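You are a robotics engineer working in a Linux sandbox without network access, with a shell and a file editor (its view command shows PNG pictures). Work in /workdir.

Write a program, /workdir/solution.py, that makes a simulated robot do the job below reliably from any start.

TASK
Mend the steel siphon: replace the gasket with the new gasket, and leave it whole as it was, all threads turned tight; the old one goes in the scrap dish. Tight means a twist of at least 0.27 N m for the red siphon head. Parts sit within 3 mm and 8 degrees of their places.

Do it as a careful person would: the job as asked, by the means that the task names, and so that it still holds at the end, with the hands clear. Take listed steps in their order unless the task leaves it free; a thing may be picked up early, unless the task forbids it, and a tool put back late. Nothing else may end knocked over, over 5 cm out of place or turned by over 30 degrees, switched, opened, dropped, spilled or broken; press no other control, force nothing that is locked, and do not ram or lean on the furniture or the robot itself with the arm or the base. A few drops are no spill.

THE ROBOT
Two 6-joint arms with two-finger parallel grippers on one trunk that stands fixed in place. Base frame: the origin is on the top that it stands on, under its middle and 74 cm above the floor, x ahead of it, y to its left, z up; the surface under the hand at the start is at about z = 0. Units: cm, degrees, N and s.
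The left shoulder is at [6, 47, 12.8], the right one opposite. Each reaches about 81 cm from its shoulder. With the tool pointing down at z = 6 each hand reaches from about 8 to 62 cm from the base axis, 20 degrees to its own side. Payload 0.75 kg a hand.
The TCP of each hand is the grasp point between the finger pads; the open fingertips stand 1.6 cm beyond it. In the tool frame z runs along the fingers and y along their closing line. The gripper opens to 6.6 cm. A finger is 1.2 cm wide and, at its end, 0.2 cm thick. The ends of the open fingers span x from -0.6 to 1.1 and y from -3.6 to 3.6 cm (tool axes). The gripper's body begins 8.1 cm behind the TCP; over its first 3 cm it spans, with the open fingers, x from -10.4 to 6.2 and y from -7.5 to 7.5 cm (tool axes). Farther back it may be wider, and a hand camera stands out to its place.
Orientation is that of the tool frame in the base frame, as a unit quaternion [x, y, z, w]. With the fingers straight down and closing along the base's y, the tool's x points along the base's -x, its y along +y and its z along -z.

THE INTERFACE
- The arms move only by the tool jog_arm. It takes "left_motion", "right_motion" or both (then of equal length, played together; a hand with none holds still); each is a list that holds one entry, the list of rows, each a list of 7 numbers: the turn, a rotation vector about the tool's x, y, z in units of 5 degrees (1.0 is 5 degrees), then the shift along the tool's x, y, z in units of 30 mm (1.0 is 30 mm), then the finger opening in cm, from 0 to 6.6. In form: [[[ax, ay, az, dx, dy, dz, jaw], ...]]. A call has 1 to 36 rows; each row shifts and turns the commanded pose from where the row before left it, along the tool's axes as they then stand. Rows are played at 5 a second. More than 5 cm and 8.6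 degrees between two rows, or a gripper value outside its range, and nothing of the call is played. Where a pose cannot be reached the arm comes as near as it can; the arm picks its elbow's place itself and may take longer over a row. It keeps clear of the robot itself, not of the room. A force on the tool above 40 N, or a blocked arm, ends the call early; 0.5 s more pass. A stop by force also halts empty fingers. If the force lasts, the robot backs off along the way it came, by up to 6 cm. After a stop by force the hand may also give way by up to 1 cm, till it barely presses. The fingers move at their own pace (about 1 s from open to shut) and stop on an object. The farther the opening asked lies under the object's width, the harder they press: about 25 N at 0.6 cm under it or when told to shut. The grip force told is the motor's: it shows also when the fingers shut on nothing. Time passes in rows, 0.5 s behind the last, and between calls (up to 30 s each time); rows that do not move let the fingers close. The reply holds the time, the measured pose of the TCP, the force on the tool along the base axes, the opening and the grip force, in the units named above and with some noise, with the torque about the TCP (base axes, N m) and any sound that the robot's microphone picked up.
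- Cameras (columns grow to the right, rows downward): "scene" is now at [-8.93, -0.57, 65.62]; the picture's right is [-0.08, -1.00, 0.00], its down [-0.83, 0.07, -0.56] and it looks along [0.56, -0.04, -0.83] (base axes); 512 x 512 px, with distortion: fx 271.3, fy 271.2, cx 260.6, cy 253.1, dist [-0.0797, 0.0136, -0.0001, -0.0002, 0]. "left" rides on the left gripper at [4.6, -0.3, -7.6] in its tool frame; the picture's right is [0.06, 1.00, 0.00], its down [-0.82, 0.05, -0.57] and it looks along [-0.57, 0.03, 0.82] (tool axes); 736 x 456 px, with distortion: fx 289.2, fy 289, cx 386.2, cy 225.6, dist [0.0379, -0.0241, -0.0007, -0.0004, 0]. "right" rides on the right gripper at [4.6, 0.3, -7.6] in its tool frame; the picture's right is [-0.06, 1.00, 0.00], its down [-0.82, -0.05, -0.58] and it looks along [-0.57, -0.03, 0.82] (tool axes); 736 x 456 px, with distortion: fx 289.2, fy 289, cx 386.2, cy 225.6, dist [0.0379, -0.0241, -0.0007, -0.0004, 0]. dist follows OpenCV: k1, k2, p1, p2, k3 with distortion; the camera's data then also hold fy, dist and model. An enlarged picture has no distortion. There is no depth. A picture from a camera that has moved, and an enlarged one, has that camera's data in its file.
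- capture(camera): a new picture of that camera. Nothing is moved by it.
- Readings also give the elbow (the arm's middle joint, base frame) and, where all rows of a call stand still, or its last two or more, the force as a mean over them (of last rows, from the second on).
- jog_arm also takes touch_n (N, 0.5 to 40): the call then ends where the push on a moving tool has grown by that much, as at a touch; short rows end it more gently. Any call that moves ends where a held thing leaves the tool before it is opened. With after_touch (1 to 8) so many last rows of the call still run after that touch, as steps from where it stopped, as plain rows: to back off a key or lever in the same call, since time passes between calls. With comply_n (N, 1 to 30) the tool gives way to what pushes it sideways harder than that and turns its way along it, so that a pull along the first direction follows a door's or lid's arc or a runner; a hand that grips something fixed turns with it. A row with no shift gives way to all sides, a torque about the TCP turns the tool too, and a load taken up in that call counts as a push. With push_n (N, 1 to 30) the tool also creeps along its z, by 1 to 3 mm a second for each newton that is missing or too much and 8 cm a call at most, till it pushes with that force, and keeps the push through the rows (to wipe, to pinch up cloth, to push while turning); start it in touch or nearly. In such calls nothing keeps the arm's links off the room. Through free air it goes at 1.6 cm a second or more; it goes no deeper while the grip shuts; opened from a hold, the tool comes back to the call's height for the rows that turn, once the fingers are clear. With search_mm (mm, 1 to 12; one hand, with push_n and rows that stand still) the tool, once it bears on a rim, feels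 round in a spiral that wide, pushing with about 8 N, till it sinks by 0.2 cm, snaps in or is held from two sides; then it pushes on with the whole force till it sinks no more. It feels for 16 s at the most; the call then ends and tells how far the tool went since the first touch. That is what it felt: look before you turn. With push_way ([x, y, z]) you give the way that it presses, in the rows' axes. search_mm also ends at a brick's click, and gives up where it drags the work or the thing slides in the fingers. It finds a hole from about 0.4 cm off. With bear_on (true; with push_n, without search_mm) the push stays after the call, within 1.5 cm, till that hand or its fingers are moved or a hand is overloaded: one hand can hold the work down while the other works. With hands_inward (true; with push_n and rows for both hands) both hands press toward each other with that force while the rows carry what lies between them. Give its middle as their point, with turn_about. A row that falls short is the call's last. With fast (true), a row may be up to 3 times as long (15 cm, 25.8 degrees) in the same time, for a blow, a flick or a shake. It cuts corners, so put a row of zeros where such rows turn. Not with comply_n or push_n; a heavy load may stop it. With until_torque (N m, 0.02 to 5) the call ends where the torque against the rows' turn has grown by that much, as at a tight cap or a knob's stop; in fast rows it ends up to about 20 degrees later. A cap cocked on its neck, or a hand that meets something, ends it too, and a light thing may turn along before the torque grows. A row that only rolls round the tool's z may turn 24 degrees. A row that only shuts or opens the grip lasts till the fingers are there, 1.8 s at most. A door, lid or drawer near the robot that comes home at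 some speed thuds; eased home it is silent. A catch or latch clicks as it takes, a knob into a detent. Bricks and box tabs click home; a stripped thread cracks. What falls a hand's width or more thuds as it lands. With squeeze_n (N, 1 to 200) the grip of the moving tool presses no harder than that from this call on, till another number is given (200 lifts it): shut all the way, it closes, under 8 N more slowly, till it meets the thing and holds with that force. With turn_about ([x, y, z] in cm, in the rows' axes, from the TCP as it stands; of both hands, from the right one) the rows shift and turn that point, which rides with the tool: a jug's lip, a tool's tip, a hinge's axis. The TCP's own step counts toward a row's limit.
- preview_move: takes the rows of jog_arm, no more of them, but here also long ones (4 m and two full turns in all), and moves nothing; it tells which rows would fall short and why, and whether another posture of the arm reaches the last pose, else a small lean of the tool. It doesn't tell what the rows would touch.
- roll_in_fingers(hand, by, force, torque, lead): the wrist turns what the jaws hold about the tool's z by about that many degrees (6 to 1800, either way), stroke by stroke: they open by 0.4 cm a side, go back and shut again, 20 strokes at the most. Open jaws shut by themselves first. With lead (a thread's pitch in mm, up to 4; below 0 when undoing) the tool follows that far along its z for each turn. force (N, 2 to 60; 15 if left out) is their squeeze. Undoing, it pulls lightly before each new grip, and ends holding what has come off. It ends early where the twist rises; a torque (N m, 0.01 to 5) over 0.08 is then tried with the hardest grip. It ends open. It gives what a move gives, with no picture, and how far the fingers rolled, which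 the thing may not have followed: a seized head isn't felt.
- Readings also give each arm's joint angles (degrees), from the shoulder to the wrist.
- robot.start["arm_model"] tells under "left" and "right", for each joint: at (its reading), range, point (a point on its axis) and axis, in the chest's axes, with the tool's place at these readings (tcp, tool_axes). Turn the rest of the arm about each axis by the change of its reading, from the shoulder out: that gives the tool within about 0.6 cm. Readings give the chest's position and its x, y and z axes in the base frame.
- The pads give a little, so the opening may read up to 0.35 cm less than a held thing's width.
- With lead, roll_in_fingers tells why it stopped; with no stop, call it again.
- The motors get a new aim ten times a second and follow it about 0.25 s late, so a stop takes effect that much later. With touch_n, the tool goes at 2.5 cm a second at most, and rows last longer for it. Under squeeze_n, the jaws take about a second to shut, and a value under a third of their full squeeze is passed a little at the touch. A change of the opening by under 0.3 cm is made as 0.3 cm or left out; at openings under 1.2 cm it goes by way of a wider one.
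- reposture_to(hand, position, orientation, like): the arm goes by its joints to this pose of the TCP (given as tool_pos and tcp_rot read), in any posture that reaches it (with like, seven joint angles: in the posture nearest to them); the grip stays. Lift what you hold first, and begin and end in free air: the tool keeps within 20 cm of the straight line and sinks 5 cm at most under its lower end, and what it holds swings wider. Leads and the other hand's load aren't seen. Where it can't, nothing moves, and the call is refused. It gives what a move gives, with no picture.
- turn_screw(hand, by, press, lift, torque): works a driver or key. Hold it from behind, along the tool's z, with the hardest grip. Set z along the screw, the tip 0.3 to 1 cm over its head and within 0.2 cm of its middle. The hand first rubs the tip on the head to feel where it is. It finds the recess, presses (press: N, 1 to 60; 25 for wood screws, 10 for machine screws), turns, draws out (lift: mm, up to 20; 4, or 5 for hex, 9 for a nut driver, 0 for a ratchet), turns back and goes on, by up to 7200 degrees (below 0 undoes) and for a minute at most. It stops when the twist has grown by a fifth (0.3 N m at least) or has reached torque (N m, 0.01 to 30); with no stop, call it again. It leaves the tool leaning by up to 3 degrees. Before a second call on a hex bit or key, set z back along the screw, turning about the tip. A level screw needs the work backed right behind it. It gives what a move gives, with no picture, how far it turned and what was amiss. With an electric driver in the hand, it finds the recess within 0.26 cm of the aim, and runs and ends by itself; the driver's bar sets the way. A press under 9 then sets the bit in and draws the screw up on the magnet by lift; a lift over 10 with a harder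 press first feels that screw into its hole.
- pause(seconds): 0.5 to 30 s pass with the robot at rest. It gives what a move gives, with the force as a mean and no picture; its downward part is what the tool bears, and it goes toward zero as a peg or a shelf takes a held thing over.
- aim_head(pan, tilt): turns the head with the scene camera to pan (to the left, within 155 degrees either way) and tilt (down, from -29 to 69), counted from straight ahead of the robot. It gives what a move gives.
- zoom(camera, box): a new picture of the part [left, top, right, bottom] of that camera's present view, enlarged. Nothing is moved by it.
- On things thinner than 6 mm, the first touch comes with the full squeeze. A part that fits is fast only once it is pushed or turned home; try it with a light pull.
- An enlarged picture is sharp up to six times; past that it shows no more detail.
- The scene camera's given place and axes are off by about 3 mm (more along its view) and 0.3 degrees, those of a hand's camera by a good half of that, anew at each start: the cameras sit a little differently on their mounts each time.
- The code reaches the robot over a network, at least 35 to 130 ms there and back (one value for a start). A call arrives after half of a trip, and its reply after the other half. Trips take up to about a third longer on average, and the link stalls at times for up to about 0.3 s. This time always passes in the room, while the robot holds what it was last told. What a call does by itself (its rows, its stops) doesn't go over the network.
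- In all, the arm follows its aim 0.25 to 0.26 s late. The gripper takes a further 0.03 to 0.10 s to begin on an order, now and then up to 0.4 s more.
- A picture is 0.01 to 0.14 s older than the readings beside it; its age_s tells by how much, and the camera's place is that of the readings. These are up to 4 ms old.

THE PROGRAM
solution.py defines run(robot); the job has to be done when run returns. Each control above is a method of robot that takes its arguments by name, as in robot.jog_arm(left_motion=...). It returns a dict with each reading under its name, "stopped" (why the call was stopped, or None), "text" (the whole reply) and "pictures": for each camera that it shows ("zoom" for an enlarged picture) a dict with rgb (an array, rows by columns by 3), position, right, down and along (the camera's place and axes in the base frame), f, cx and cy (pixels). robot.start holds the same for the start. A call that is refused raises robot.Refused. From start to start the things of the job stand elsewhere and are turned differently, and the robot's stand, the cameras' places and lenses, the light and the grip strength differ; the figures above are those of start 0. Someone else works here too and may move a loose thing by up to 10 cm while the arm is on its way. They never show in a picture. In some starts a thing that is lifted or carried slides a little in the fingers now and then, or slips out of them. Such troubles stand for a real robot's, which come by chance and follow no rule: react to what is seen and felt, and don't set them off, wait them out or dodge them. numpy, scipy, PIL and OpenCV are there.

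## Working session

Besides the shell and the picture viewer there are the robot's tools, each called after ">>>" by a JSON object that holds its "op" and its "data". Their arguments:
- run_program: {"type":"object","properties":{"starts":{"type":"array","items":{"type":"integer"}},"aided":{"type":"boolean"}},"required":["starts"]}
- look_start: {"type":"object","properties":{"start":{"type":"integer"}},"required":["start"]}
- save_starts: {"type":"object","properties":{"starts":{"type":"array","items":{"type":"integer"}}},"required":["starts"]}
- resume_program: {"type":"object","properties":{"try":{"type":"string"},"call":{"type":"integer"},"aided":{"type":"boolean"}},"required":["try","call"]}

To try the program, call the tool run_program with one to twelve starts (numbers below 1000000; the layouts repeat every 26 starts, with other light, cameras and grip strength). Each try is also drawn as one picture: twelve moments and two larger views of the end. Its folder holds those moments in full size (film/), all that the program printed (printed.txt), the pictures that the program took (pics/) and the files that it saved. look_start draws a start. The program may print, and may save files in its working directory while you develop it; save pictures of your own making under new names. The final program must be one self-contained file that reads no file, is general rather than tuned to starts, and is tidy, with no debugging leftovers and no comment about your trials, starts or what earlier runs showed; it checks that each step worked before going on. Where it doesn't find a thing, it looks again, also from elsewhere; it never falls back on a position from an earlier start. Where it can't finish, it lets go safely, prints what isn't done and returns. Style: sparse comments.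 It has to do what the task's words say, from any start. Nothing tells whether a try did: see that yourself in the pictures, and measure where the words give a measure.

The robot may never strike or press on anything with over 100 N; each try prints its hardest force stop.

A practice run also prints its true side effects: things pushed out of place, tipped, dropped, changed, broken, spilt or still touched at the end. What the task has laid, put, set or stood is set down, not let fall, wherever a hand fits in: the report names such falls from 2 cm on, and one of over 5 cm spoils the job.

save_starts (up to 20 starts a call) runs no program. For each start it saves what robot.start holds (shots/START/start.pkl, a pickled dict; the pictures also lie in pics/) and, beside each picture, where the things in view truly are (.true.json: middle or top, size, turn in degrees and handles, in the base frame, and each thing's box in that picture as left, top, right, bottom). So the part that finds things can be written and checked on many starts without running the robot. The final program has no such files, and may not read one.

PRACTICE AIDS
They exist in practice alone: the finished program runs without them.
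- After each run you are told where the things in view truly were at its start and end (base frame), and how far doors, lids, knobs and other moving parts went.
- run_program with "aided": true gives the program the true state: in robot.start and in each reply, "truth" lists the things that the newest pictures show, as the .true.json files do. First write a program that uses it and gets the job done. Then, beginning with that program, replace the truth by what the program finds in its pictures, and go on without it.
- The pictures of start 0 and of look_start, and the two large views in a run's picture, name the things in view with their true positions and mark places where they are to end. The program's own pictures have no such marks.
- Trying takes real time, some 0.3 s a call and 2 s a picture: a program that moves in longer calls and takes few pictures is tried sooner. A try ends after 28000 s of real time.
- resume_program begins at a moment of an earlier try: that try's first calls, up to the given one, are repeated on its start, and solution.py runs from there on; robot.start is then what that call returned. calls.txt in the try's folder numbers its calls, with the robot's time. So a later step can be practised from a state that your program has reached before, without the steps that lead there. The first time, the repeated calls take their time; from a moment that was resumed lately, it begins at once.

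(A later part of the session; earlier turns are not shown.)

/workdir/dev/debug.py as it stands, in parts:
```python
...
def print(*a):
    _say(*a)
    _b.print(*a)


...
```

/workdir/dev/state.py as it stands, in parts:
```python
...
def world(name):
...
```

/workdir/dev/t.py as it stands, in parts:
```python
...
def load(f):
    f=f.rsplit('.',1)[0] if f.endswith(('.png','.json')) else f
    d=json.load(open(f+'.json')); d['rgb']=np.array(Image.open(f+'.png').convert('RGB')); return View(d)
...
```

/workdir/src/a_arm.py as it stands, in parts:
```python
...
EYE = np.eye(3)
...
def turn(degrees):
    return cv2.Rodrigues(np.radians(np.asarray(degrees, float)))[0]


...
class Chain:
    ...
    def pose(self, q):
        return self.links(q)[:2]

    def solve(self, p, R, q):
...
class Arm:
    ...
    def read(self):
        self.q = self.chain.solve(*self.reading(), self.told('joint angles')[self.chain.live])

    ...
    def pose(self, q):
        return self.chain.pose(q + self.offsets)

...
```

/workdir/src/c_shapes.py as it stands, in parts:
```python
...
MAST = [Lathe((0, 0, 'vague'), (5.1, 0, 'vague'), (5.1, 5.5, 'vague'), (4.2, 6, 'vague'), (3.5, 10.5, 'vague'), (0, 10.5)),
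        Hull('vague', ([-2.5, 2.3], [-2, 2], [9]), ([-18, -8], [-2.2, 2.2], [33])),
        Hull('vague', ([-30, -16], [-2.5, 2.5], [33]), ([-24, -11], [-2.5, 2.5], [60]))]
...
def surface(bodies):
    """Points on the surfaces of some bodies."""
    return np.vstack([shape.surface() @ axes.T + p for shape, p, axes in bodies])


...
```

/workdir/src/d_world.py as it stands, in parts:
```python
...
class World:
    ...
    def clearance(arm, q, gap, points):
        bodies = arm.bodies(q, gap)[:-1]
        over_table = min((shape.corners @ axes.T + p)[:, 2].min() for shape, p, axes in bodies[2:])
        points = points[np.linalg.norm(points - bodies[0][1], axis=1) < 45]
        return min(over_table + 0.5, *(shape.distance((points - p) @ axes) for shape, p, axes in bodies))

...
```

View /workdir/runs/048_start0/film.png

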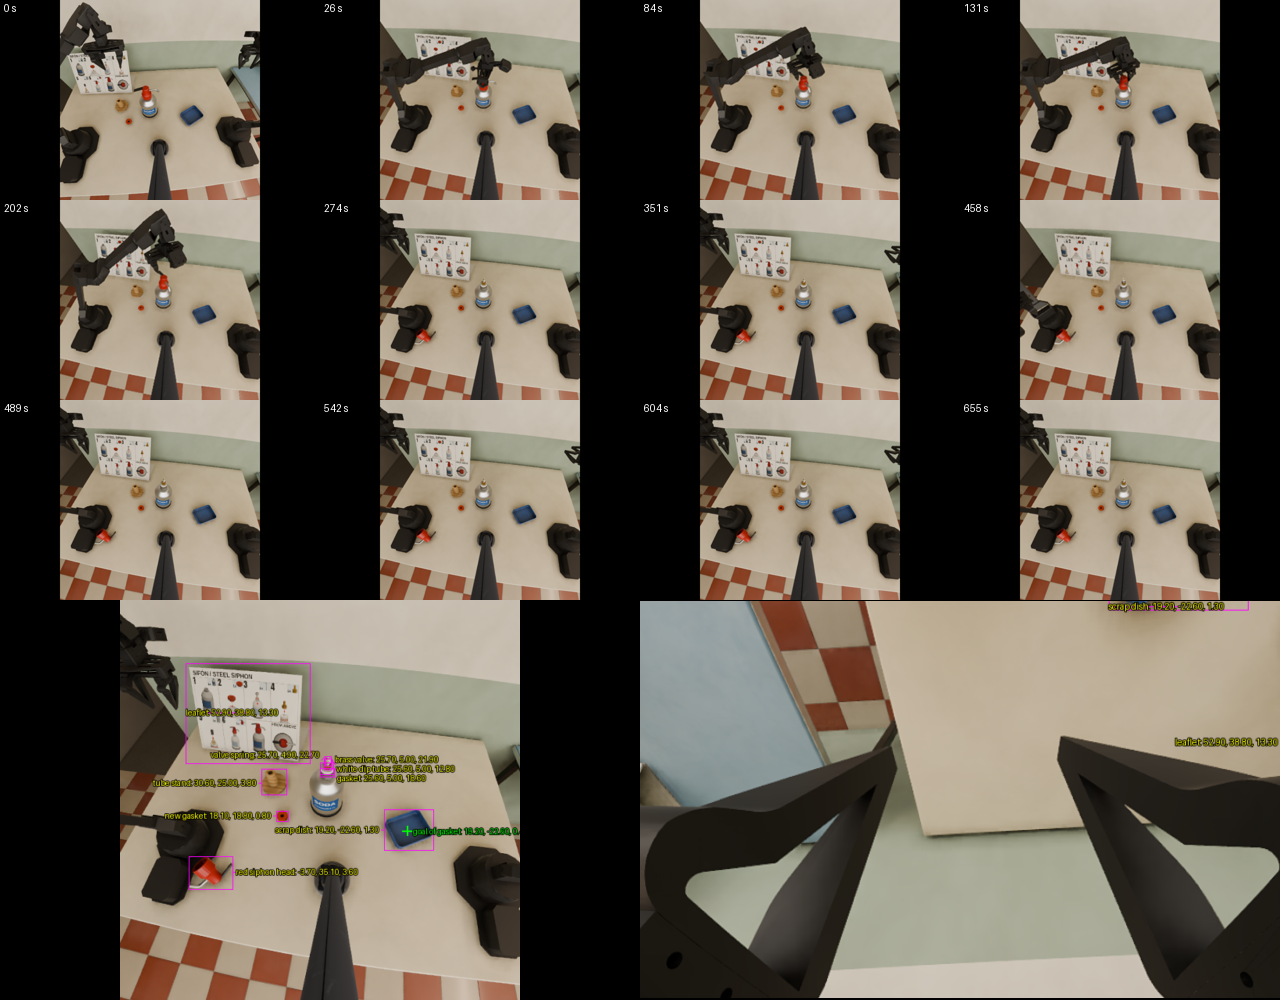

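```bash
cd /workdir && export OMP_NUM_THREADS=1 && python3 - <<'E'
import pickle,numpy as np
np.set_printoptions(precision=1,suppress=True,linewidth=200)
for s in (2,5,6):
    st,log=pickle.load(open(f'runs/048_start{s}/log.pkl','rb'))
    n=0
    for k,(name,kw,r) in enumerate(log):
        if isinstance(r,dict) and 'out of reach' in r.get('text',''):
            t=r['text']; i=t.index('out of reach')
            prev=[l for l in log[:k] if isinstance(l[2],dict) and 'left_joint angles' in l[2]][-1][2]
            print(s,k,name,len((kw.get('left_motion') or kw.get('right_motion'))[0]),np.array(prev['left_joint angles']),np.array(prev['left_tool_pos']),'->',np.array(r['left_joint angles']),np.array(r['left_tool_pos']))
            print('    ',t[:420].replace('\n',' | '))
            n+=1
            if n>=2: break
print(st['arm_model']['left']['range'])
E
for s in 3 7; do echo "=== $s"; sed -n '/staged drop/,$p' runs/048_start$s/debug.txt | grep -v noplan | cut -c1-190 | head -24; done
```

```text
2 224 jog_arm 29 [ -0.3 -18.7   0.   87.9  -0.4 112.9   1.7] [29.4 47.2 33.8] -> [105.1  13.2   0.   67.3 -32.6 125.6 -45.5] [ 5.8 12.8 30.2]
     clock: 355.2 | left_tool_pos: [5.84, 12.84, 30.21] | left_tcp_rot: [0.877, 0.341, 0.333, -0.059] | left_ft_force: [2.9, 9.4, -5.2] | left_moment: [-0.11, 0.07, -0.03] | left_finger_gap: 6.59 | left_gripper_force: 0.0 | left_joint angles: [105.1, 13.2, 0.0, 67.3, -32.6, 125.6, -45.5] | left_elbow: [2.69, 34.82, 40.73] | left hand out of reach, approached as far as the arm can: row 27 (row 27: the arm would meet the robot's body; short 
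2 225 jog_arm 1 [105.1  13.2   0.   67.3 -32.6 125.6 -45.5] [ 5.8 12.8 30.2] -> [105.2  13.2   0.   67.1 -33.2 125.6 -45.7] [ 5.9 12.8 30.3]
     clock: 356.0 | left_tool_pos: [5.93, 12.76, 30.34] | left_tcp_rot: [0.876, 0.341, 0.335, -0.055] | left_ft_force: [1.8, 3.0, -5.4] | left_moment: [-0.1, 0.01, 0.04] | left_finger_gap: 6.59 | left_gripper_force: 0.1 | left_joint angles: [105.2, 13.2, 0.0, 67.1, -33.2, 125.6, -45.7] | left_elbow: [2.69, 34.82, 40.73] | left hand out of reach, approached as far as the arm can: row 1 (row 1: joint 5 at its end (1 is at the shoulder); shor
5 178 jog_arm 22 [120.9  15.4   0.   60.8 -24.8 124.9 -31.7] [-6.2 13.2 30.1] -> [112.6  12.7   0.   63.5 -23.  123.3 -29.9] [-1.3 12.6 30.4]
     clock: 264.9 | left_tool_pos: [-1.29, 12.61, 30.38] | left_tcp_rot: [0.889, 0.386, 0.247, -0.004] | left_ft_force: [-3.8, -6.4, 2.5] | left_moment: [0.08, -0.05, 0.0] | left_finger_gap: 6.59 | left_gripper_force: 0.0 | left_joint angles: [112.6, 12.7, 0.0, 63.5, -23.0, 123.3, -29.9] | left_elbow: [1.21, 35.5, 40.8] | left hand out of reach, approached as far as the arm can: row 3 (row 3: the arm would meet the robot's body; short by 2
5 180 jog_arm 1 [112.6  12.7   0.   63.5 -23.  123.3 -29.9] [-1.3 12.6 30.4] -> [112.6  12.7   0.   63.5 -22.9 123.3 -29.9] [-1.3 12.6 30.4]
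     clock: 266.4 | left_tool_pos: [-1.28, 12.62, 30.39] | left_tcp_rot: [0.889, 0.386, 0.246, -0.004] | left_ft_force: [-2.3, -6.6, 2.4] | left_moment: [0.04, -0.03, -0.03] | left_finger_gap: 6.59 | left_gripper_force: 0.1 | left_joint angles: [112.6, 12.7, 0.0, 63.5, -22.9, 123.3, -29.9] | left_elbow: [1.19, 35.59, 40.79] | left hand out of reach, approached as far as the arm can: row 1 (row 1: the arm would meet the robot's body; short 
6 227 jog_arm 29 [ 99.7  -0.8   0.   68.   13.   96.4 -34.4] [-4.9  9.7 35.9] -> [ 98.3  10.3   0.   52.8 -13.2 125.5 115.3] [ 4.7 12.1 35.5]
     clock: 349.8 | left_tool_pos: [4.66, 12.05, 35.46] | left_tcp_rot: [-0.206, 0.971, 0.043, 0.117] | left_ft_force: [-1.1, 1.4, 0.1] | left_moment: [0.11, 0.03, -0.1] | left_finger_gap: 4.94 | left_gripper_force: 30.8 | left_joint angles: [98.3, 10.3, 0.0, 52.8, -13.2, 125.5, 115.3] | left_elbow: [4.41, 35.91, 41.3] | left hand out of reach, approached as far as the arm can: row 28 (row 28: joint 5 at its end (1 is at the shoulder); sho
6 239 jog_arm 1 [ 97.9  10.4   0.   52.3 -13.1 125.8 115.4] [ 4.8 12.  35.6] -> [ 97.9  10.4   0.   52.1 -13.4 125.8 115.4] [ 4.9 12.  35.7]
     clock: 365.3 | left_tool_pos: [4.94, 12.0, 35.72] | left_tcp_rot: [-0.212, 0.97, 0.04, 0.116] | left_ft_force: [1.2, 8.6, -7.8] | left_moment: [-0.08, 0.04, -0.04] | left_finger_gap: 4.94 | left_gripper_force: 30.4 | left_joint angles: [97.9, 10.4, 0.0, 52.1, -13.4, 125.8, 115.4] | left_elbow: [4.4, 35.8, 41.21] | left hand out of reach, approached as far as the arm can: row 1 (row 1: joint 5 at its end (1 is at the shoulder); short b
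[[-175.0, 175.0], [-104.0, 70.0], [0.0, 0.0], [2.0, 178.0], [-175.0, 175.0], [-105.0, 126.0], [-175.0, 175.0]]
=== 3
While taking the head off: staged drop.
188 STEP taking the head off 273 18:57:35
191 spot head False [ 0.    0.   18.17] tip 0 yaw 0 [0. 0. 1.]
192 spot head True [ 2.56 14.85  3.1 ] tip 101 yaw -52 [-0.77 -0.61 -0.2 ]
193 STEP putting the head on 273 18:58:27
202 plan left [ 0.63 13.33  2.61] [ 95.   6. 125.  11.  43. -55.] tilt 10 0.1s
202 plan left [ 0.63 13.33  2.61] [ 95.   6. 125.  11.  43. -55.] tilt 10 0.1s
211 gauge*FAIL 0.37 bottle[0 0 0 0 0 0] head[1.10 -.19 .03 1.83 1.16 145.50] left[.23 .24 .35 1.77 .64 .12]
While putting the head on: the head did not show as expected.
224 STEP putting the head on 348 18:59:29
231 spot head True [ 8.38 15.56  3.12] tip 101 yaw -49 [-0.75 -0.64 -0.17]
label -180 240 spot head True [ 8.51 15.6   3.1 ] tip 101 yaw -50 [-0.75 -0.63 -0.21]
240 plan left [ 6.65 14.02  2.57] [ 89.   8. 122.   0.  50. 129.] tilt 0 0.1s
240 plan left [ 6.65 14.02  2.57] [ 89.   8. 122.   0.  50. 129.] tilt 0 0.1s
246 gauge 0.87 bottle[-.10 .08 0 0 0 0] head[.03 .21 -.11 -6.91 -1.71 .46] left[-.02 .39 -.20 .26 .72 -.08]
248 gauge 0.86 bottle[-.03 -.01 0 0 0 0] head[-.01 .01 -.04 -1.77 -1.67 -.38] left[-.01 .03 .03 -.05 .04 0]
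251 shut head 4.86 20.8 err [.03 0 -.02] [.05 0 -.05]
While putting the head on: the head slipped out of the left hand.
261 STEP putting the head on 427 19:00:58
263 spot head False [ 0.    0.   18.17] tip 0 yaw 0 [0. 0. 1.]
264 spot head True [ 6.   13.72  0.  ] tip 0 yaw -123 [0. 0. 1.]
273 plan left [ 6.   13.72  2.8 ] [ 90.   8. 121.   0.  51. 123.] tilt 0 0.0s
279 gauge*FAIL 0.37 bottle[.01 .02 0 0 0 0] head[-.72 .42 0 0 0 10.41] left[-.09 .15 -.17 .19 .11 -.19]
While putting the head on: the head did not show as expected.
=== 7
While taking the head off: staged drop.
178 STEP taking the head off 264 18:57:50
181 spot head False [ 0.    0.   18.17] tip 0 yaw 0 [0. 0. 1.]
182 spot head False None tip 0 yaw None None
183 spot head False None tip 0 yaw None None
187 spot head False None tip 0 yaw None None
191 spot head False None tip 0 yaw None None
195 spot head False None tip 0 yaw None None
199 spot head False None tip 0 yaw None None
206 spot head False None tip 0 yaw None None
210 spot head False None tip 0 yaw None None
214 spot head False None tip 0 yaw None None
218 spot head False None tip 0 yaw None None
While taking the head off: the head was not found.
225 STEP taking the head off 349 19:00:37
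228 spot head False [ 0.    0.   18.17] tip 0 yaw 0 [0. 0. 1.]
229 spot head True [ 6.99 30.59  0.  ] tip 0 yaw -100 [0. 0. 1.]
230 STEP putting the head on 349 19:01:04
239 plan left [ 6.99 30.59  2.8 ] [ 78. -28. 159.  11.  43. 127.] tilt 10 0.2s
245 gauge*FAIL 0.4 bottle[-.07 -.14 0 0 0 0] head[-1.32 -.74 0 0 0 -157.91] left[.07 -.11 .03 -.93 .43 -1.35]
While putting the head on: the head did not show as expected.
258 STEP putting the head on 417 19:02:19
label -180 274 spot head True [ 6.97 30.62  0.  ] tip 0 yaw -99 [0. 0. 1.]
274 plan left [ 6.97 30.62  2.8 ] [ 78. -28. 159.  10.  42. 128.] tilt 10 0.2s
```

```bash
cd /workdir && for s in 1 8; do echo "=== $s"; sed -n '/staged drop/,/STEP tight/p' runs/048_start$s/debug.txt | grep -v noplan | cut -c1-190 | head -34; done
```

```text
=== 1
While taking the head off: staged drop.
193 STEP taking the head off 279 18:58:02
196 spot head False [ 0.    0.   18.17] tip 0 yaw 0 [0. 0. 1.]
197 spot head True [16.67 13.44  0.  ] tip 0 yaw -112 [0. 0. 1.]
198 STEP putting the head on 279 18:58:58
207 plan left [16.67 13.45  2.8 ] [ 66.   3. 131.  22.  31. 129.] tilt 20 0.1s
214 gauge 1.0 bottle[-.13 -.04 0 0 0 0] head[.24 .32 0 0 0 1.24] left[.33 .18 -.14 -.14 -.34 .65]
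216 gauge 1.0 bottle[.01 .01 0 0 0 0] head[.01 .03 0 0 0 -.11] left[0 -.03 -.04 -.07 .08 -.02]
219 shut head 5.03 32.5 err [.04 .02 .02] [.04 .09 -.10]
While putting the head on: the left hand has no free way to its goal.
233 STEP putting the head on 355 18:59:59
234 plan left [11.93  9.07  2.7 ] [  88.    9.  123.  -23.   35. -123.] tilt 20 0.1s
243 gauge 0.98 bottle[-.11 .06 0 0 0 0] left[-.20 .22 -.47 .27 .67 -.76] head[.02 -.01 -.08 .19 -.07 .10]
267 plan left [12.25  8.98  2.8 ] [  85.   13.  115.  -10.   46. -124.] tilt 10 0.1s
274 gauge 1.0 bottle[0 0 0 0 0 0] head[-.27 -.05 0 0 0 .23] left[-.01 .08 .09 -.12 -.22 .12]
280 gauge 0.99 bottle[0 0 0 0 0 0] head[.01 -.02 0 0 0 -.01] left[0 .03 .03 -.05 -.01 .01]
286 shut head 5.12 33.4 err [.13 -.07 .04] [.08 .04 -.01]
304 gauge 0.79 bottle[-.03 -.03 0 0 0 0] left[-.06 -.11 -.02 .56 .64 2.16] right[-.16 -.41 .21 1.82 -.41 -1.17] head[.14 .01 .05 -.22 -.75 3.11] dip[.01 .02 .06 0 0 0]
312 gauge 0.8 bottle[-.03 -.04 0 0 0 0] left[.02 .01 0 .07 -.06 .23] right[0 .01 .01 .03 0 .12] head[0 0 0 -.01 0 .01] dip[.01 0 0 0 0 0]
320 gauge 0.83 bottle[0 .01 0 0 0 0] left[.02 -.03 -.01 -.01 -.02 .04] right[-.02 -.01 0 .02 -.03 .06] head[0 0 0 .05 .05 -.08] dip[0 0 0 0 0 0]
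334 STEP tightening the head 502 19:03:22
=== 8
While taking the head off: staged drop.
158 STEP taking the head off 253 18:57:29
161 spot head False [ 0.    0.   18.17] tip 0 yaw 0 [0. 0. 1.]
162 spot head True [23.09 21.33  0.  ] tip 0 yaw -2 [0. 0. 1.]
163 STEP putting the head on 253 18:58:18
label -172 179 gauge 0.97 bottle[.02 -.21 0 0 0 0] head[.18 .04 0 0 0 -.04] left[.46 .08 -.15 -.22 .06 .65]
182 gauge 0.96 bottle[0 -.01 0 0 0 0] head[0 0 0 0 0 .09] left[0 -.01 -.01 -.04 -.02 .03]
188 shut head 5.13 26.3 err [.06 .04 -.01] [.05 .01 0]
202 gauge 0.84 bottle[-.09 .01 0 0 0 0] left[-.53 .27 -.13 .63 -.08 1.95] right[.56 .17 .35 .37 .56 -.39] head[-.19 .01 .14 .12 .39 3.29] dip[-.03 .03 .02 0 0 0]
210 gauge 0.82 bottle[.01 -.04 0 0 0 0] left[.04 0 -.01 -.03 0 .05] right[0 .02 .01 .05 .03 .01] head[.01 0 0 -.02 .05 0] dip[0 0 0 0 0 0]
216 gauge* 0.76 bottle[-.01 .02 0 0 0 0] left[.15 0 -.08 -.21 .09 -.55] right[.02 .05 -.03 .03 -.03 -.09] head[-.16 .01 0 .06 -.37 4.17] dip[.01 .01 0 0 0 0]
227 STEP tightening the head 387 19:02:00
```

```bash
cd /workdir && export OMP_NUM_THREADS=1 && grep -l "slipped\|swung" runs/0[34]*/printed.txt | grep -v 048 | while read f; do echo "$(dirname $f | cut -d/ -f2): $(grep -h 'slipped\|swung' $f | head -2 | tr '\n' ' ' | cut -c1-170) => $(tail -1 $f | cut -c1-30)"; done; ls -d runs/03[5-9]* runs/04[0-7]* | wc -l; python3 - <<'E'
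import pickle,numpy as np
for s,ks in ((2,(224,225)),(5,(178,)),(6,(227,))):
    st,log=pickle.load(open(f'runs/048_start{s}/log.pkl','rb'))
    for k in ks:
        t=log[k][2]['text']; i=t.index('out of reach'); print(s,k,t[i:i+520].replace('\n',' | '))
E
```

```text
030_start5: While putting the old gasket in the dish: the old gasket slipped out of the right hand.  => The gasket is replaced, the he
037_start82: While taking the old gasket out: the old gasket slipped out of the left hand.  => Not done: fitting the new gask
038_start82: While taking the old gasket out: the old gasket slipped out of the left hand.  => The gasket is replaced, the he
046_start129: While taking the head off: the head slipped out of the left hand.  => The gasket is replaced, the he
047_start131: While putting the head on: the head slipped out of the left hand.  => Not done: putting the head on,
047_start133: While putting the dip tube back: the dip tube slipped out of the right hand.  => Not done: putting the dip tube
101
2 224 out of reach, approached as far as the arm can: row 27 (row 27: the arm would meet the robot's body; short by 1.8 cm and 4.0 degrees) | right_tool_pos: [42.66, -37.13, 34.15] | right_tcp_rot: [0.745, 0.27, 0.574, -0.206] | right_ft_force: [0.1, 0.2, 0.0] | right_moment: [0.0, 0.01, -0.02] | right_finger_gap: 6.59 | right_gripper_force: 0.0 | right_joint angles: [-6.4, -26.2, 0.0, 122.1, -105.1, -46.2, -83.9] | right_elbow: [-1.9, -46.1, 42.3] | left joints allow a turn about the tool's z of: [130.0, -220.0] | chest position: [0.0, 0.0
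2 225 out of reach, approached as far as the arm can: row 1 (row 1: joint 5 at its end (1 is at the shoulder); short by 0.8 cm and 0.0 degrees) | right_tool_pos: [42.66, -37.13, 34.15] | right_tcp_rot: [0.745, 0.27, 0.574, -0.206] | right_ft_force: [1.4, 0.4, -0.3] | right_moment: [0.05, -0.01, -0.04] | right_finger_gap: 6.59 | right_gripper_force: 0.0 | right_joint angles: [-6.4, -26.2, 0.0, 122.1, -105.1, -46.2, -83.9] | right_elbow: [-1.9, -46.1, 42.3] | left joints allow a turn about the tool's z of: [120.0, -220.0] | chest position: [0
5 178 out of reach, approached as far as the arm can: row 3 (row 3: the arm would meet the robot's body; short by 2.5 cm and 5.0 degrees) | right_tool_pos: [29.99, -46.97, 32.52] | right_tcp_rot: [-0.003, 1.0, 0.001, -0.008] | right_ft_force: [-1.1, 0.1, -1.6] | right_moment: [-0.04, -0.06, 0.0] | right_finger_gap: 6.59 | right_gripper_force: 0.0 | right_joint angles: [0.0, -19.0, 0.0, 90.8, 0.2, 109.2, -0.4] | right_elbow: [1.81, -47.0, 43.09] | left joints allow a turn about the tool's z of: [140.0, 0.0] | chest position: [0.0, -0.01, 12.
6 227 out of reach, approached as far as the arm can: row 28 (row 28: joint 5 at its end (1 is at the shoulder); short by 0.3 cm and 5.0 degrees) | right_tool_pos: [42.64, -37.13, 34.08] | right_tcp_rot: [0.744, 0.272, 0.573, -0.209] | right_ft_force: [1.7, -0.1, -0.3] | right_moment: [0.07, 0.02, -0.05] | right_finger_gap: 6.61 | right_gripper_force: 0.1 | right_joint angles: [-6.6, -26.0, 0.0, 122.1, -104.6, -46.6, -84.5] | right_elbow: [-1.8, -46.09, 42.4] | left joints allow a turn about the tool's z of: [290.0, -60.0] | chest position:
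```

```bash
cd /workdir && ls runs/048_start3/*.jpg runs/048_start7/*.jpg | tr '\n' ' ' | sed 's/runs\/048_//g'; python3 - <<'E'
import cv2,numpy as np
fs=['runs/048_start3/g0211FAIL.jpg','runs/048_start3/g0248.jpg','runs/048_start3/g0279FAIL.jpg','runs/048_start7/g0245FAIL.jpg']
ims=[cv2.imread(f) for f in fs]
cv2.imwrite('/tmp/a.png',np.vstack([np.hstack(ims[:2]),np.hstack(ims[2:])]))
E
```

```text
start3/g0016.jpg start3/g0020.jpg start3/g0041.jpg start3/g0062.jpg start3/g0082.jpg start3/g0103.jpg start3/g0122.jpg start3/g0139.jpg start3/g0160.jpg start3/g0211FAIL.jpg start3/g0246.jpg start3/g0248.jpg start3/g0279FAIL.jpg start3/g0317FAIL.jpg start3/g0348FAIL.jpg start3/g0378FAIL.jpg start7/g0014.jpg start7/g0021.jpg start7/g0043.jpg start7/g0064.jpg start7/g0079.jpg start7/g0099.jpg start7/g0117.jpg start7/g0131.jpg start7/g0150.jpg start7/g0245FAIL.jpg start7/g0281FAIL.jpg start7/g0310FAIL.jpg start7/g0339FAIL.jpg start7/g0420FAIL.jpg 
```

View /tmp/a.png

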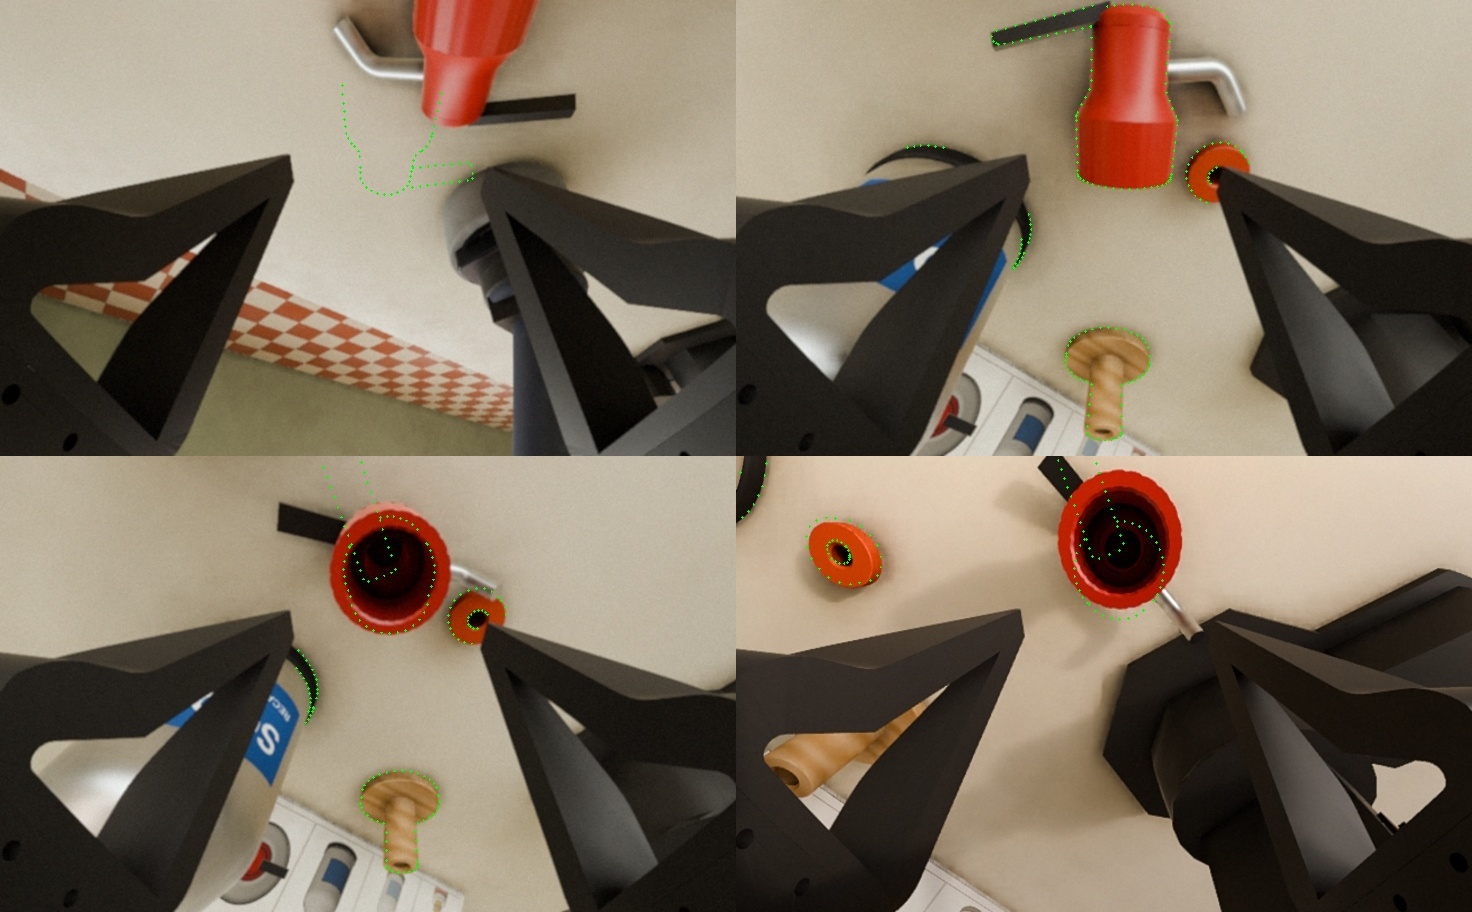

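```bash
cd /workdir && export OMP_NUM_THREADS=1 && cat dev/t.py | head -40; cat dev/state.py; python3 - <<'E'
import pickle,numpy as np
np.set_printoptions(precision=1,suppress=True,linewidth=200)
st,log=pickle.load(open('runs/048_start3/log.pkl','rb'))
for k in range(248,256):
    n,kw,r=log[k]
    if 'left_tool_pos' in r: print(k,n,r['clock'],np.array(r['left_tool_pos']),r['left_finger_gap'],r['left_gripper_force'],r['stopped'],[l for l in r['text'].split('\n') if 'sound' in l or 'heard' in l])
E
```

```text
import json,pickle,glob,sys,time
for _f in sorted(glob.glob('/workdir/src/[a-z]_*.py')): exec(compile(open(_f).read(),_f,'exec'))
from PIL import Image
np.set_printoptions(precision=2,suppress=True,linewidth=200)
def load(f):
    f=f.rsplit('.',1)[0] if f.endswith(('.png','.json')) else f
    d=json.load(open(f+'.json')); d['rgb']=np.array(Image.open(f+'.png').convert('RGB')); return View(d)
def truth(s):
    return {t['name']:{'centre':t.get('top'),**t} for t in json.load(open(f'/workdir/shots/{s}/pics/000_scene.true.json'))['things']}
def draw(v,bodies,s=2,reach=None,box=None):
    o=Outline(v,bodies)
    im=cv2.resize(v.rgb,None,fx=s,fy=s,interpolation=cv2.INTER_CUBIC)
    for u in (o.uv+0.5)*s-0.5: cv2.circle(im,(int(round(u[0])),int(round(u[1]))),1,(0,255,0),-1)
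    if reach:
        for u in (o.seek(reach).uv+0.5)*s-0.5: cv2.circle(im,(int(round(u[0])),int(round(u[1]))),1,(255,0,255),-1)
    if box is not None: im=im[max(0,int(box[1]*s)):int(box[3]*s),max(0,int(box[0]*s)):int(box[2]*s)]
    return im
def grid(ims,out='/workdir/pics/m.png',cols=2):
    W=max(i.shape[1] for i in ims);H=max(i.shape[0] for i in ims)
    M=np.zeros((H*((len(ims)+cols-1)//cols),W*cols,3),np.uint8)
    for j,i in enumerate(ims): M[H*(j//cols):H*(j//cols)+i.shape[0],W*(j%cols):W*(j%cols)+i.shape[1]]=i
    Image.fromarray(M).save(out)
def logged(run):
    return pickle.load(open(glob.glob(f'/workdir/runs/{run:03d}_*/log.pkl')[0],'rb'))
def pic(log,i):
    return View(list(log[i][2]['pictures'].values())[0])
class Replay:
    """a robot whose state can be set to a moment of a log"""
    Refused=KeyError
    def __init__(s,run): s.start,s.log=logged(run); s.i=0
    def capture(s,**k):
        d={}
        for n,kw,r in s.log[:s.i+1]:
            if not isinstance(r,str): d.update(r)
        return d
    zoom=capture
def dots(im,v,P,s=1,col=(0,255,255)):
    P=P[(P-v.p)@v.R[2]>1]
    for u in (v.project(P)+0.5)*s-0.5:
        if abs(u).max()<5000: cv2.circle(im,(int(round(u[0])),int(round(u[1]))),1,col,-1)
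exec(open('/workdir/dev/t.py').read())
import collections,os
def runs(*pre): return [n for n in sorted(os.listdir('/workdir/runs')) if n.startswith(pre) and os.path.exists(f'/workdir/runs/{n}/gauges.pkl')]
def world(name):
    st,log=rlog(name); G=pickle.load(open(f'/workdir/runs/{name}/gauges.pkl','rb'))
    class Rb: Refused=KeyError; start=st
    j=Job(Rb)
    def restore(g,arms=True):
        own={None:None,'left':j.left,'right':j.right,**{t.name:t for t in j.things}}
        for t in j.things: on,t.p,t.R,t.squash=g['things'][t.name]; t.on=own[on]
        for a,s in zip(j.arms,g['arms']):
            a.offsets,a.q,a.gauged_at,h,a.aim=s[:5]; a.held=own[h]; a.camera=a.camera.moved(*s[5:7])
        j.link.state.update(g['state'])
    restore(G[0]); i=[k for k,(n,kw,r) in enumerate(log) if kw.get('camera')=='scene'][0]
    j.scene=pic(log,i); j.map_table(j.scene); j.first_mark,j.label=90,0
    return j,log,G,restore
def at_rest(j):
    for a in j.arms: a.q=a.aim=j.folded(a); a.offsets=np.zeros(6)
248 jog_arm 405.5 [ 6.9 14.2  2.8] 6.59 0.0 None []
249 jog_arm 406.3 [ 7.  14.2  2.7] 6.59 0.0 None []
250 jog_arm 407.6 [ 7.  14.2  2.7] 4.86 20.8 None []
251 jog_arm 409.7 [ 7.1 14.4  8.6] 0.0 16.1 stopped in row 5 (left hand): the held thing left the tool; the commanded pose is now the measured one []
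252 jog_arm 411.5 [ 7.1 14.4  8.6] 6.59 0.1 None []
253 jog_arm 412.8 [ 7.2 14.2 12.9] 6.59 0.1 None []
254 jog_arm 417.4 [ 7.1 14.6 31.5] 6.59 0.0 None []
255 reposture_to 418.2 [ 7.1 14.5 31.5] 6.59 0.1 None []
```

```bash
cd /workdir && export OMP_NUM_THREADS=1 && cat > /tmp/c.py <<'E'
exec(open('/workdir/dev/state.py').read())
def rlog(name): return pickle.load(open(f'/workdir/runs/{name}/log.pkl','rb'))
for name,k in (('048_start2',224),('048_start5',178)):
    j,log,G,restore=world(name); a=j.left
    prev=[l for l in log[:k] if isinstance(l[2],dict) and 'left_joint angles' in l[2]][-1][2]
    q=np.array(prev['left_joint angles'])[a.chain.live]; p,R=a.chain.pose(q)
    mast=surface([(s,np.zeros(3),EYE) for s in MAST])
    for i,r in enumerate(log[k][1]['left_motion'][0]):
        p,R=p+R@np.array(r[3:6])*3,R@turn(np.array(r[:3])*5); q=a.chain.solve(p,R,q)
        if (name[-1]=='2' and i>20) or (name[-1]=='5' and i<6): print(i+1,p,q.round(),round(j.clearance(a,q,6.6,mast),1))
E
python3 /tmp/c.py; grep -h "meet the robot" -r runs/*/printed.txt | wc -l; grep -c "could not reach" runs/0[34]*/printed.txt | grep -v ':0'
```

```text
22 [17.15 17.2  31.51] [ 82.   6.  71. -25. 123. -35.] 12.3
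23 [14.34 15.65 31.33] [ 88.   8.  70. -27. 124. -38.] 9.0
24 [11.52 14.45 31.16] [ 94.  10.  68. -29. 125. -40.] 5.5
25 [ 8.75 13.57 30.99] [ 99.  11.  67. -30. 125. -43.] 3.2
26 [ 6.07 12.97 30.84] [104.  13.  66. -32. 126. -45.] 1.3
27 [ 3.49 12.62 30.69] [109.  14.  65. -33. 126. -47.] -0.3
28 [ 0.97 12.47 30.55] [113.  15.  64. -35. 126. -49.] 0.1
29 [-1.51 12.52 30.41] [118.  17.  63. -36. 126. -51.] 0.4
1 [-3.46 13.17 30.69] [116.  13.  63. -24. 124. -30.] -0.3
2 [-0.99 12.97 30.89] [112.  12.  63. -23. 124. -29.] 0.8
3 [ 1.59 12.95 31.1 ] [108.  11.  64. -22. 123. -28.] 2.1
4 [ 4.28 13.14 31.32] [103.   9.  66. -21. 123. -27.] 2.3
5 [ 7.11 13.59 31.55] [ 98.   8.  67. -20. 122. -26.] 4.9
6 [10.03 14.34 31.8 ] [ 93.   6.  68. -19. 121. -24.] 8.2
0
runs/044_start102/printed.txt:5
runs/046_start121/printed.txt:1
runs/048_start2/printed.txt:6
runs/048_start5/printed.txt:5
runs/048_start6/printed.txt:3
```

```bash
cd /workdir && cat runs/046_start121/printed.txt; cat runs/044_start102/printed.txt | head -8; ls runs/046_start121 | head; grep -n -i "reach\|refus" runs/046_start121/calls.txt | head -5 | cut -c1-250; sed -n 1,3p runs/046_start121/calls.txt | cut -c1-200; python3 - <<'E'
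import pickle,numpy as np
st,log=pickle.load(open(f'runs/044_start102/log.pkl','rb'))
for k,(n,kw,r) in enumerate(log):
    if isinstance(r,dict) and 'out of reach' in r.get('text',''):
        t=r['text']; i=t.index('out of reach'); print(k,list(kw)[0],r['left_tool_pos'],r['right_tool_pos'],r['right_joint angles'],t[i+40:i+160].replace('\n',' | '))
E
```

```text
While fitting the new gasket: the left arm stopped: it could not reach its aim.
While putting the head on: the head and the dip tube did not show as expected.
The gasket is replaced, the head is tight and the old gasket is in the dish.
---- live from here
While putting the old gasket in the dish: the right arm stopped: it could not reach its aim.
While putting the old gasket in the dish: the right arm stopped: it could not reach its aim.
While putting the old gasket in the dish: the right arm stopped: it could not reach its aim.
While putting the old gasket in the dish: the right arm stopped: it could not reach its aim.
While putting the old gasket in the dish: the old gasket did not show as expected.
While putting the old gasket in the dish: the right arm stopped: it could not reach its aim.
Not done: putting the old gasket in the dish.
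calls.txt
film
film.png
pics
printed.txt
solution.py
1 0.8 s reposture_to
2 0.9 s capture
3 1.7 s reposture_to
655 right_motion [30.2, 47.27, 34.0] [-14.98, -54.88, 9.15] [-159.9, -19.2, 0.0, 137.0, 0.7, 62.0, 5.8] rm can: row 15 (row 15: the arm would meet the robot's body; short by 0.7 cm and 0.0 degrees) | right joints allow a turn 
671 right_motion [30.17, 47.25, 34.09] [-14.85, -54.77, 9.6] [-159.8, -19.8, 0.0, 136.5, 0.3, 63.3, 6.1] rm can: row 15 (row 15: the arm would meet the robot's body; short by 1.1 cm and 0.0 degrees) | right joints allow a turn 
687 right_motion [30.12, 47.27, 34.18] [-15.04, -54.86, 9.05] [-160.1, -19.0, 0.0, 137.0, 0.7, 61.7, 5.6] rm can: row 15 (row 15: the arm would meet the robot's body; short by 0.5 cm and 0.0 degrees) | right joints allow a turn 
703 right_motion [30.1, 47.24, 34.29] [-15.06, -54.89, 9.02] [-159.5, -18.8, 0.0, 136.9, 0.1, 61.7, 6.2] rm can: row 15 (row 15: the arm would meet the robot's body; short by 0.6 cm and 0.0 degrees) | right joints allow a turn 
740 right_motion [30.05, 47.25, 34.54] [-15.02, -54.82, 9.02] [-159.9, -19.0, 0.0, 137.0, 0.5, 61.8, 5.9] rm can: row 15 (row 15: the arm would meet the robot's body; short by 0.6 cm and 0.0 degrees) | right joints allow a turn 
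```

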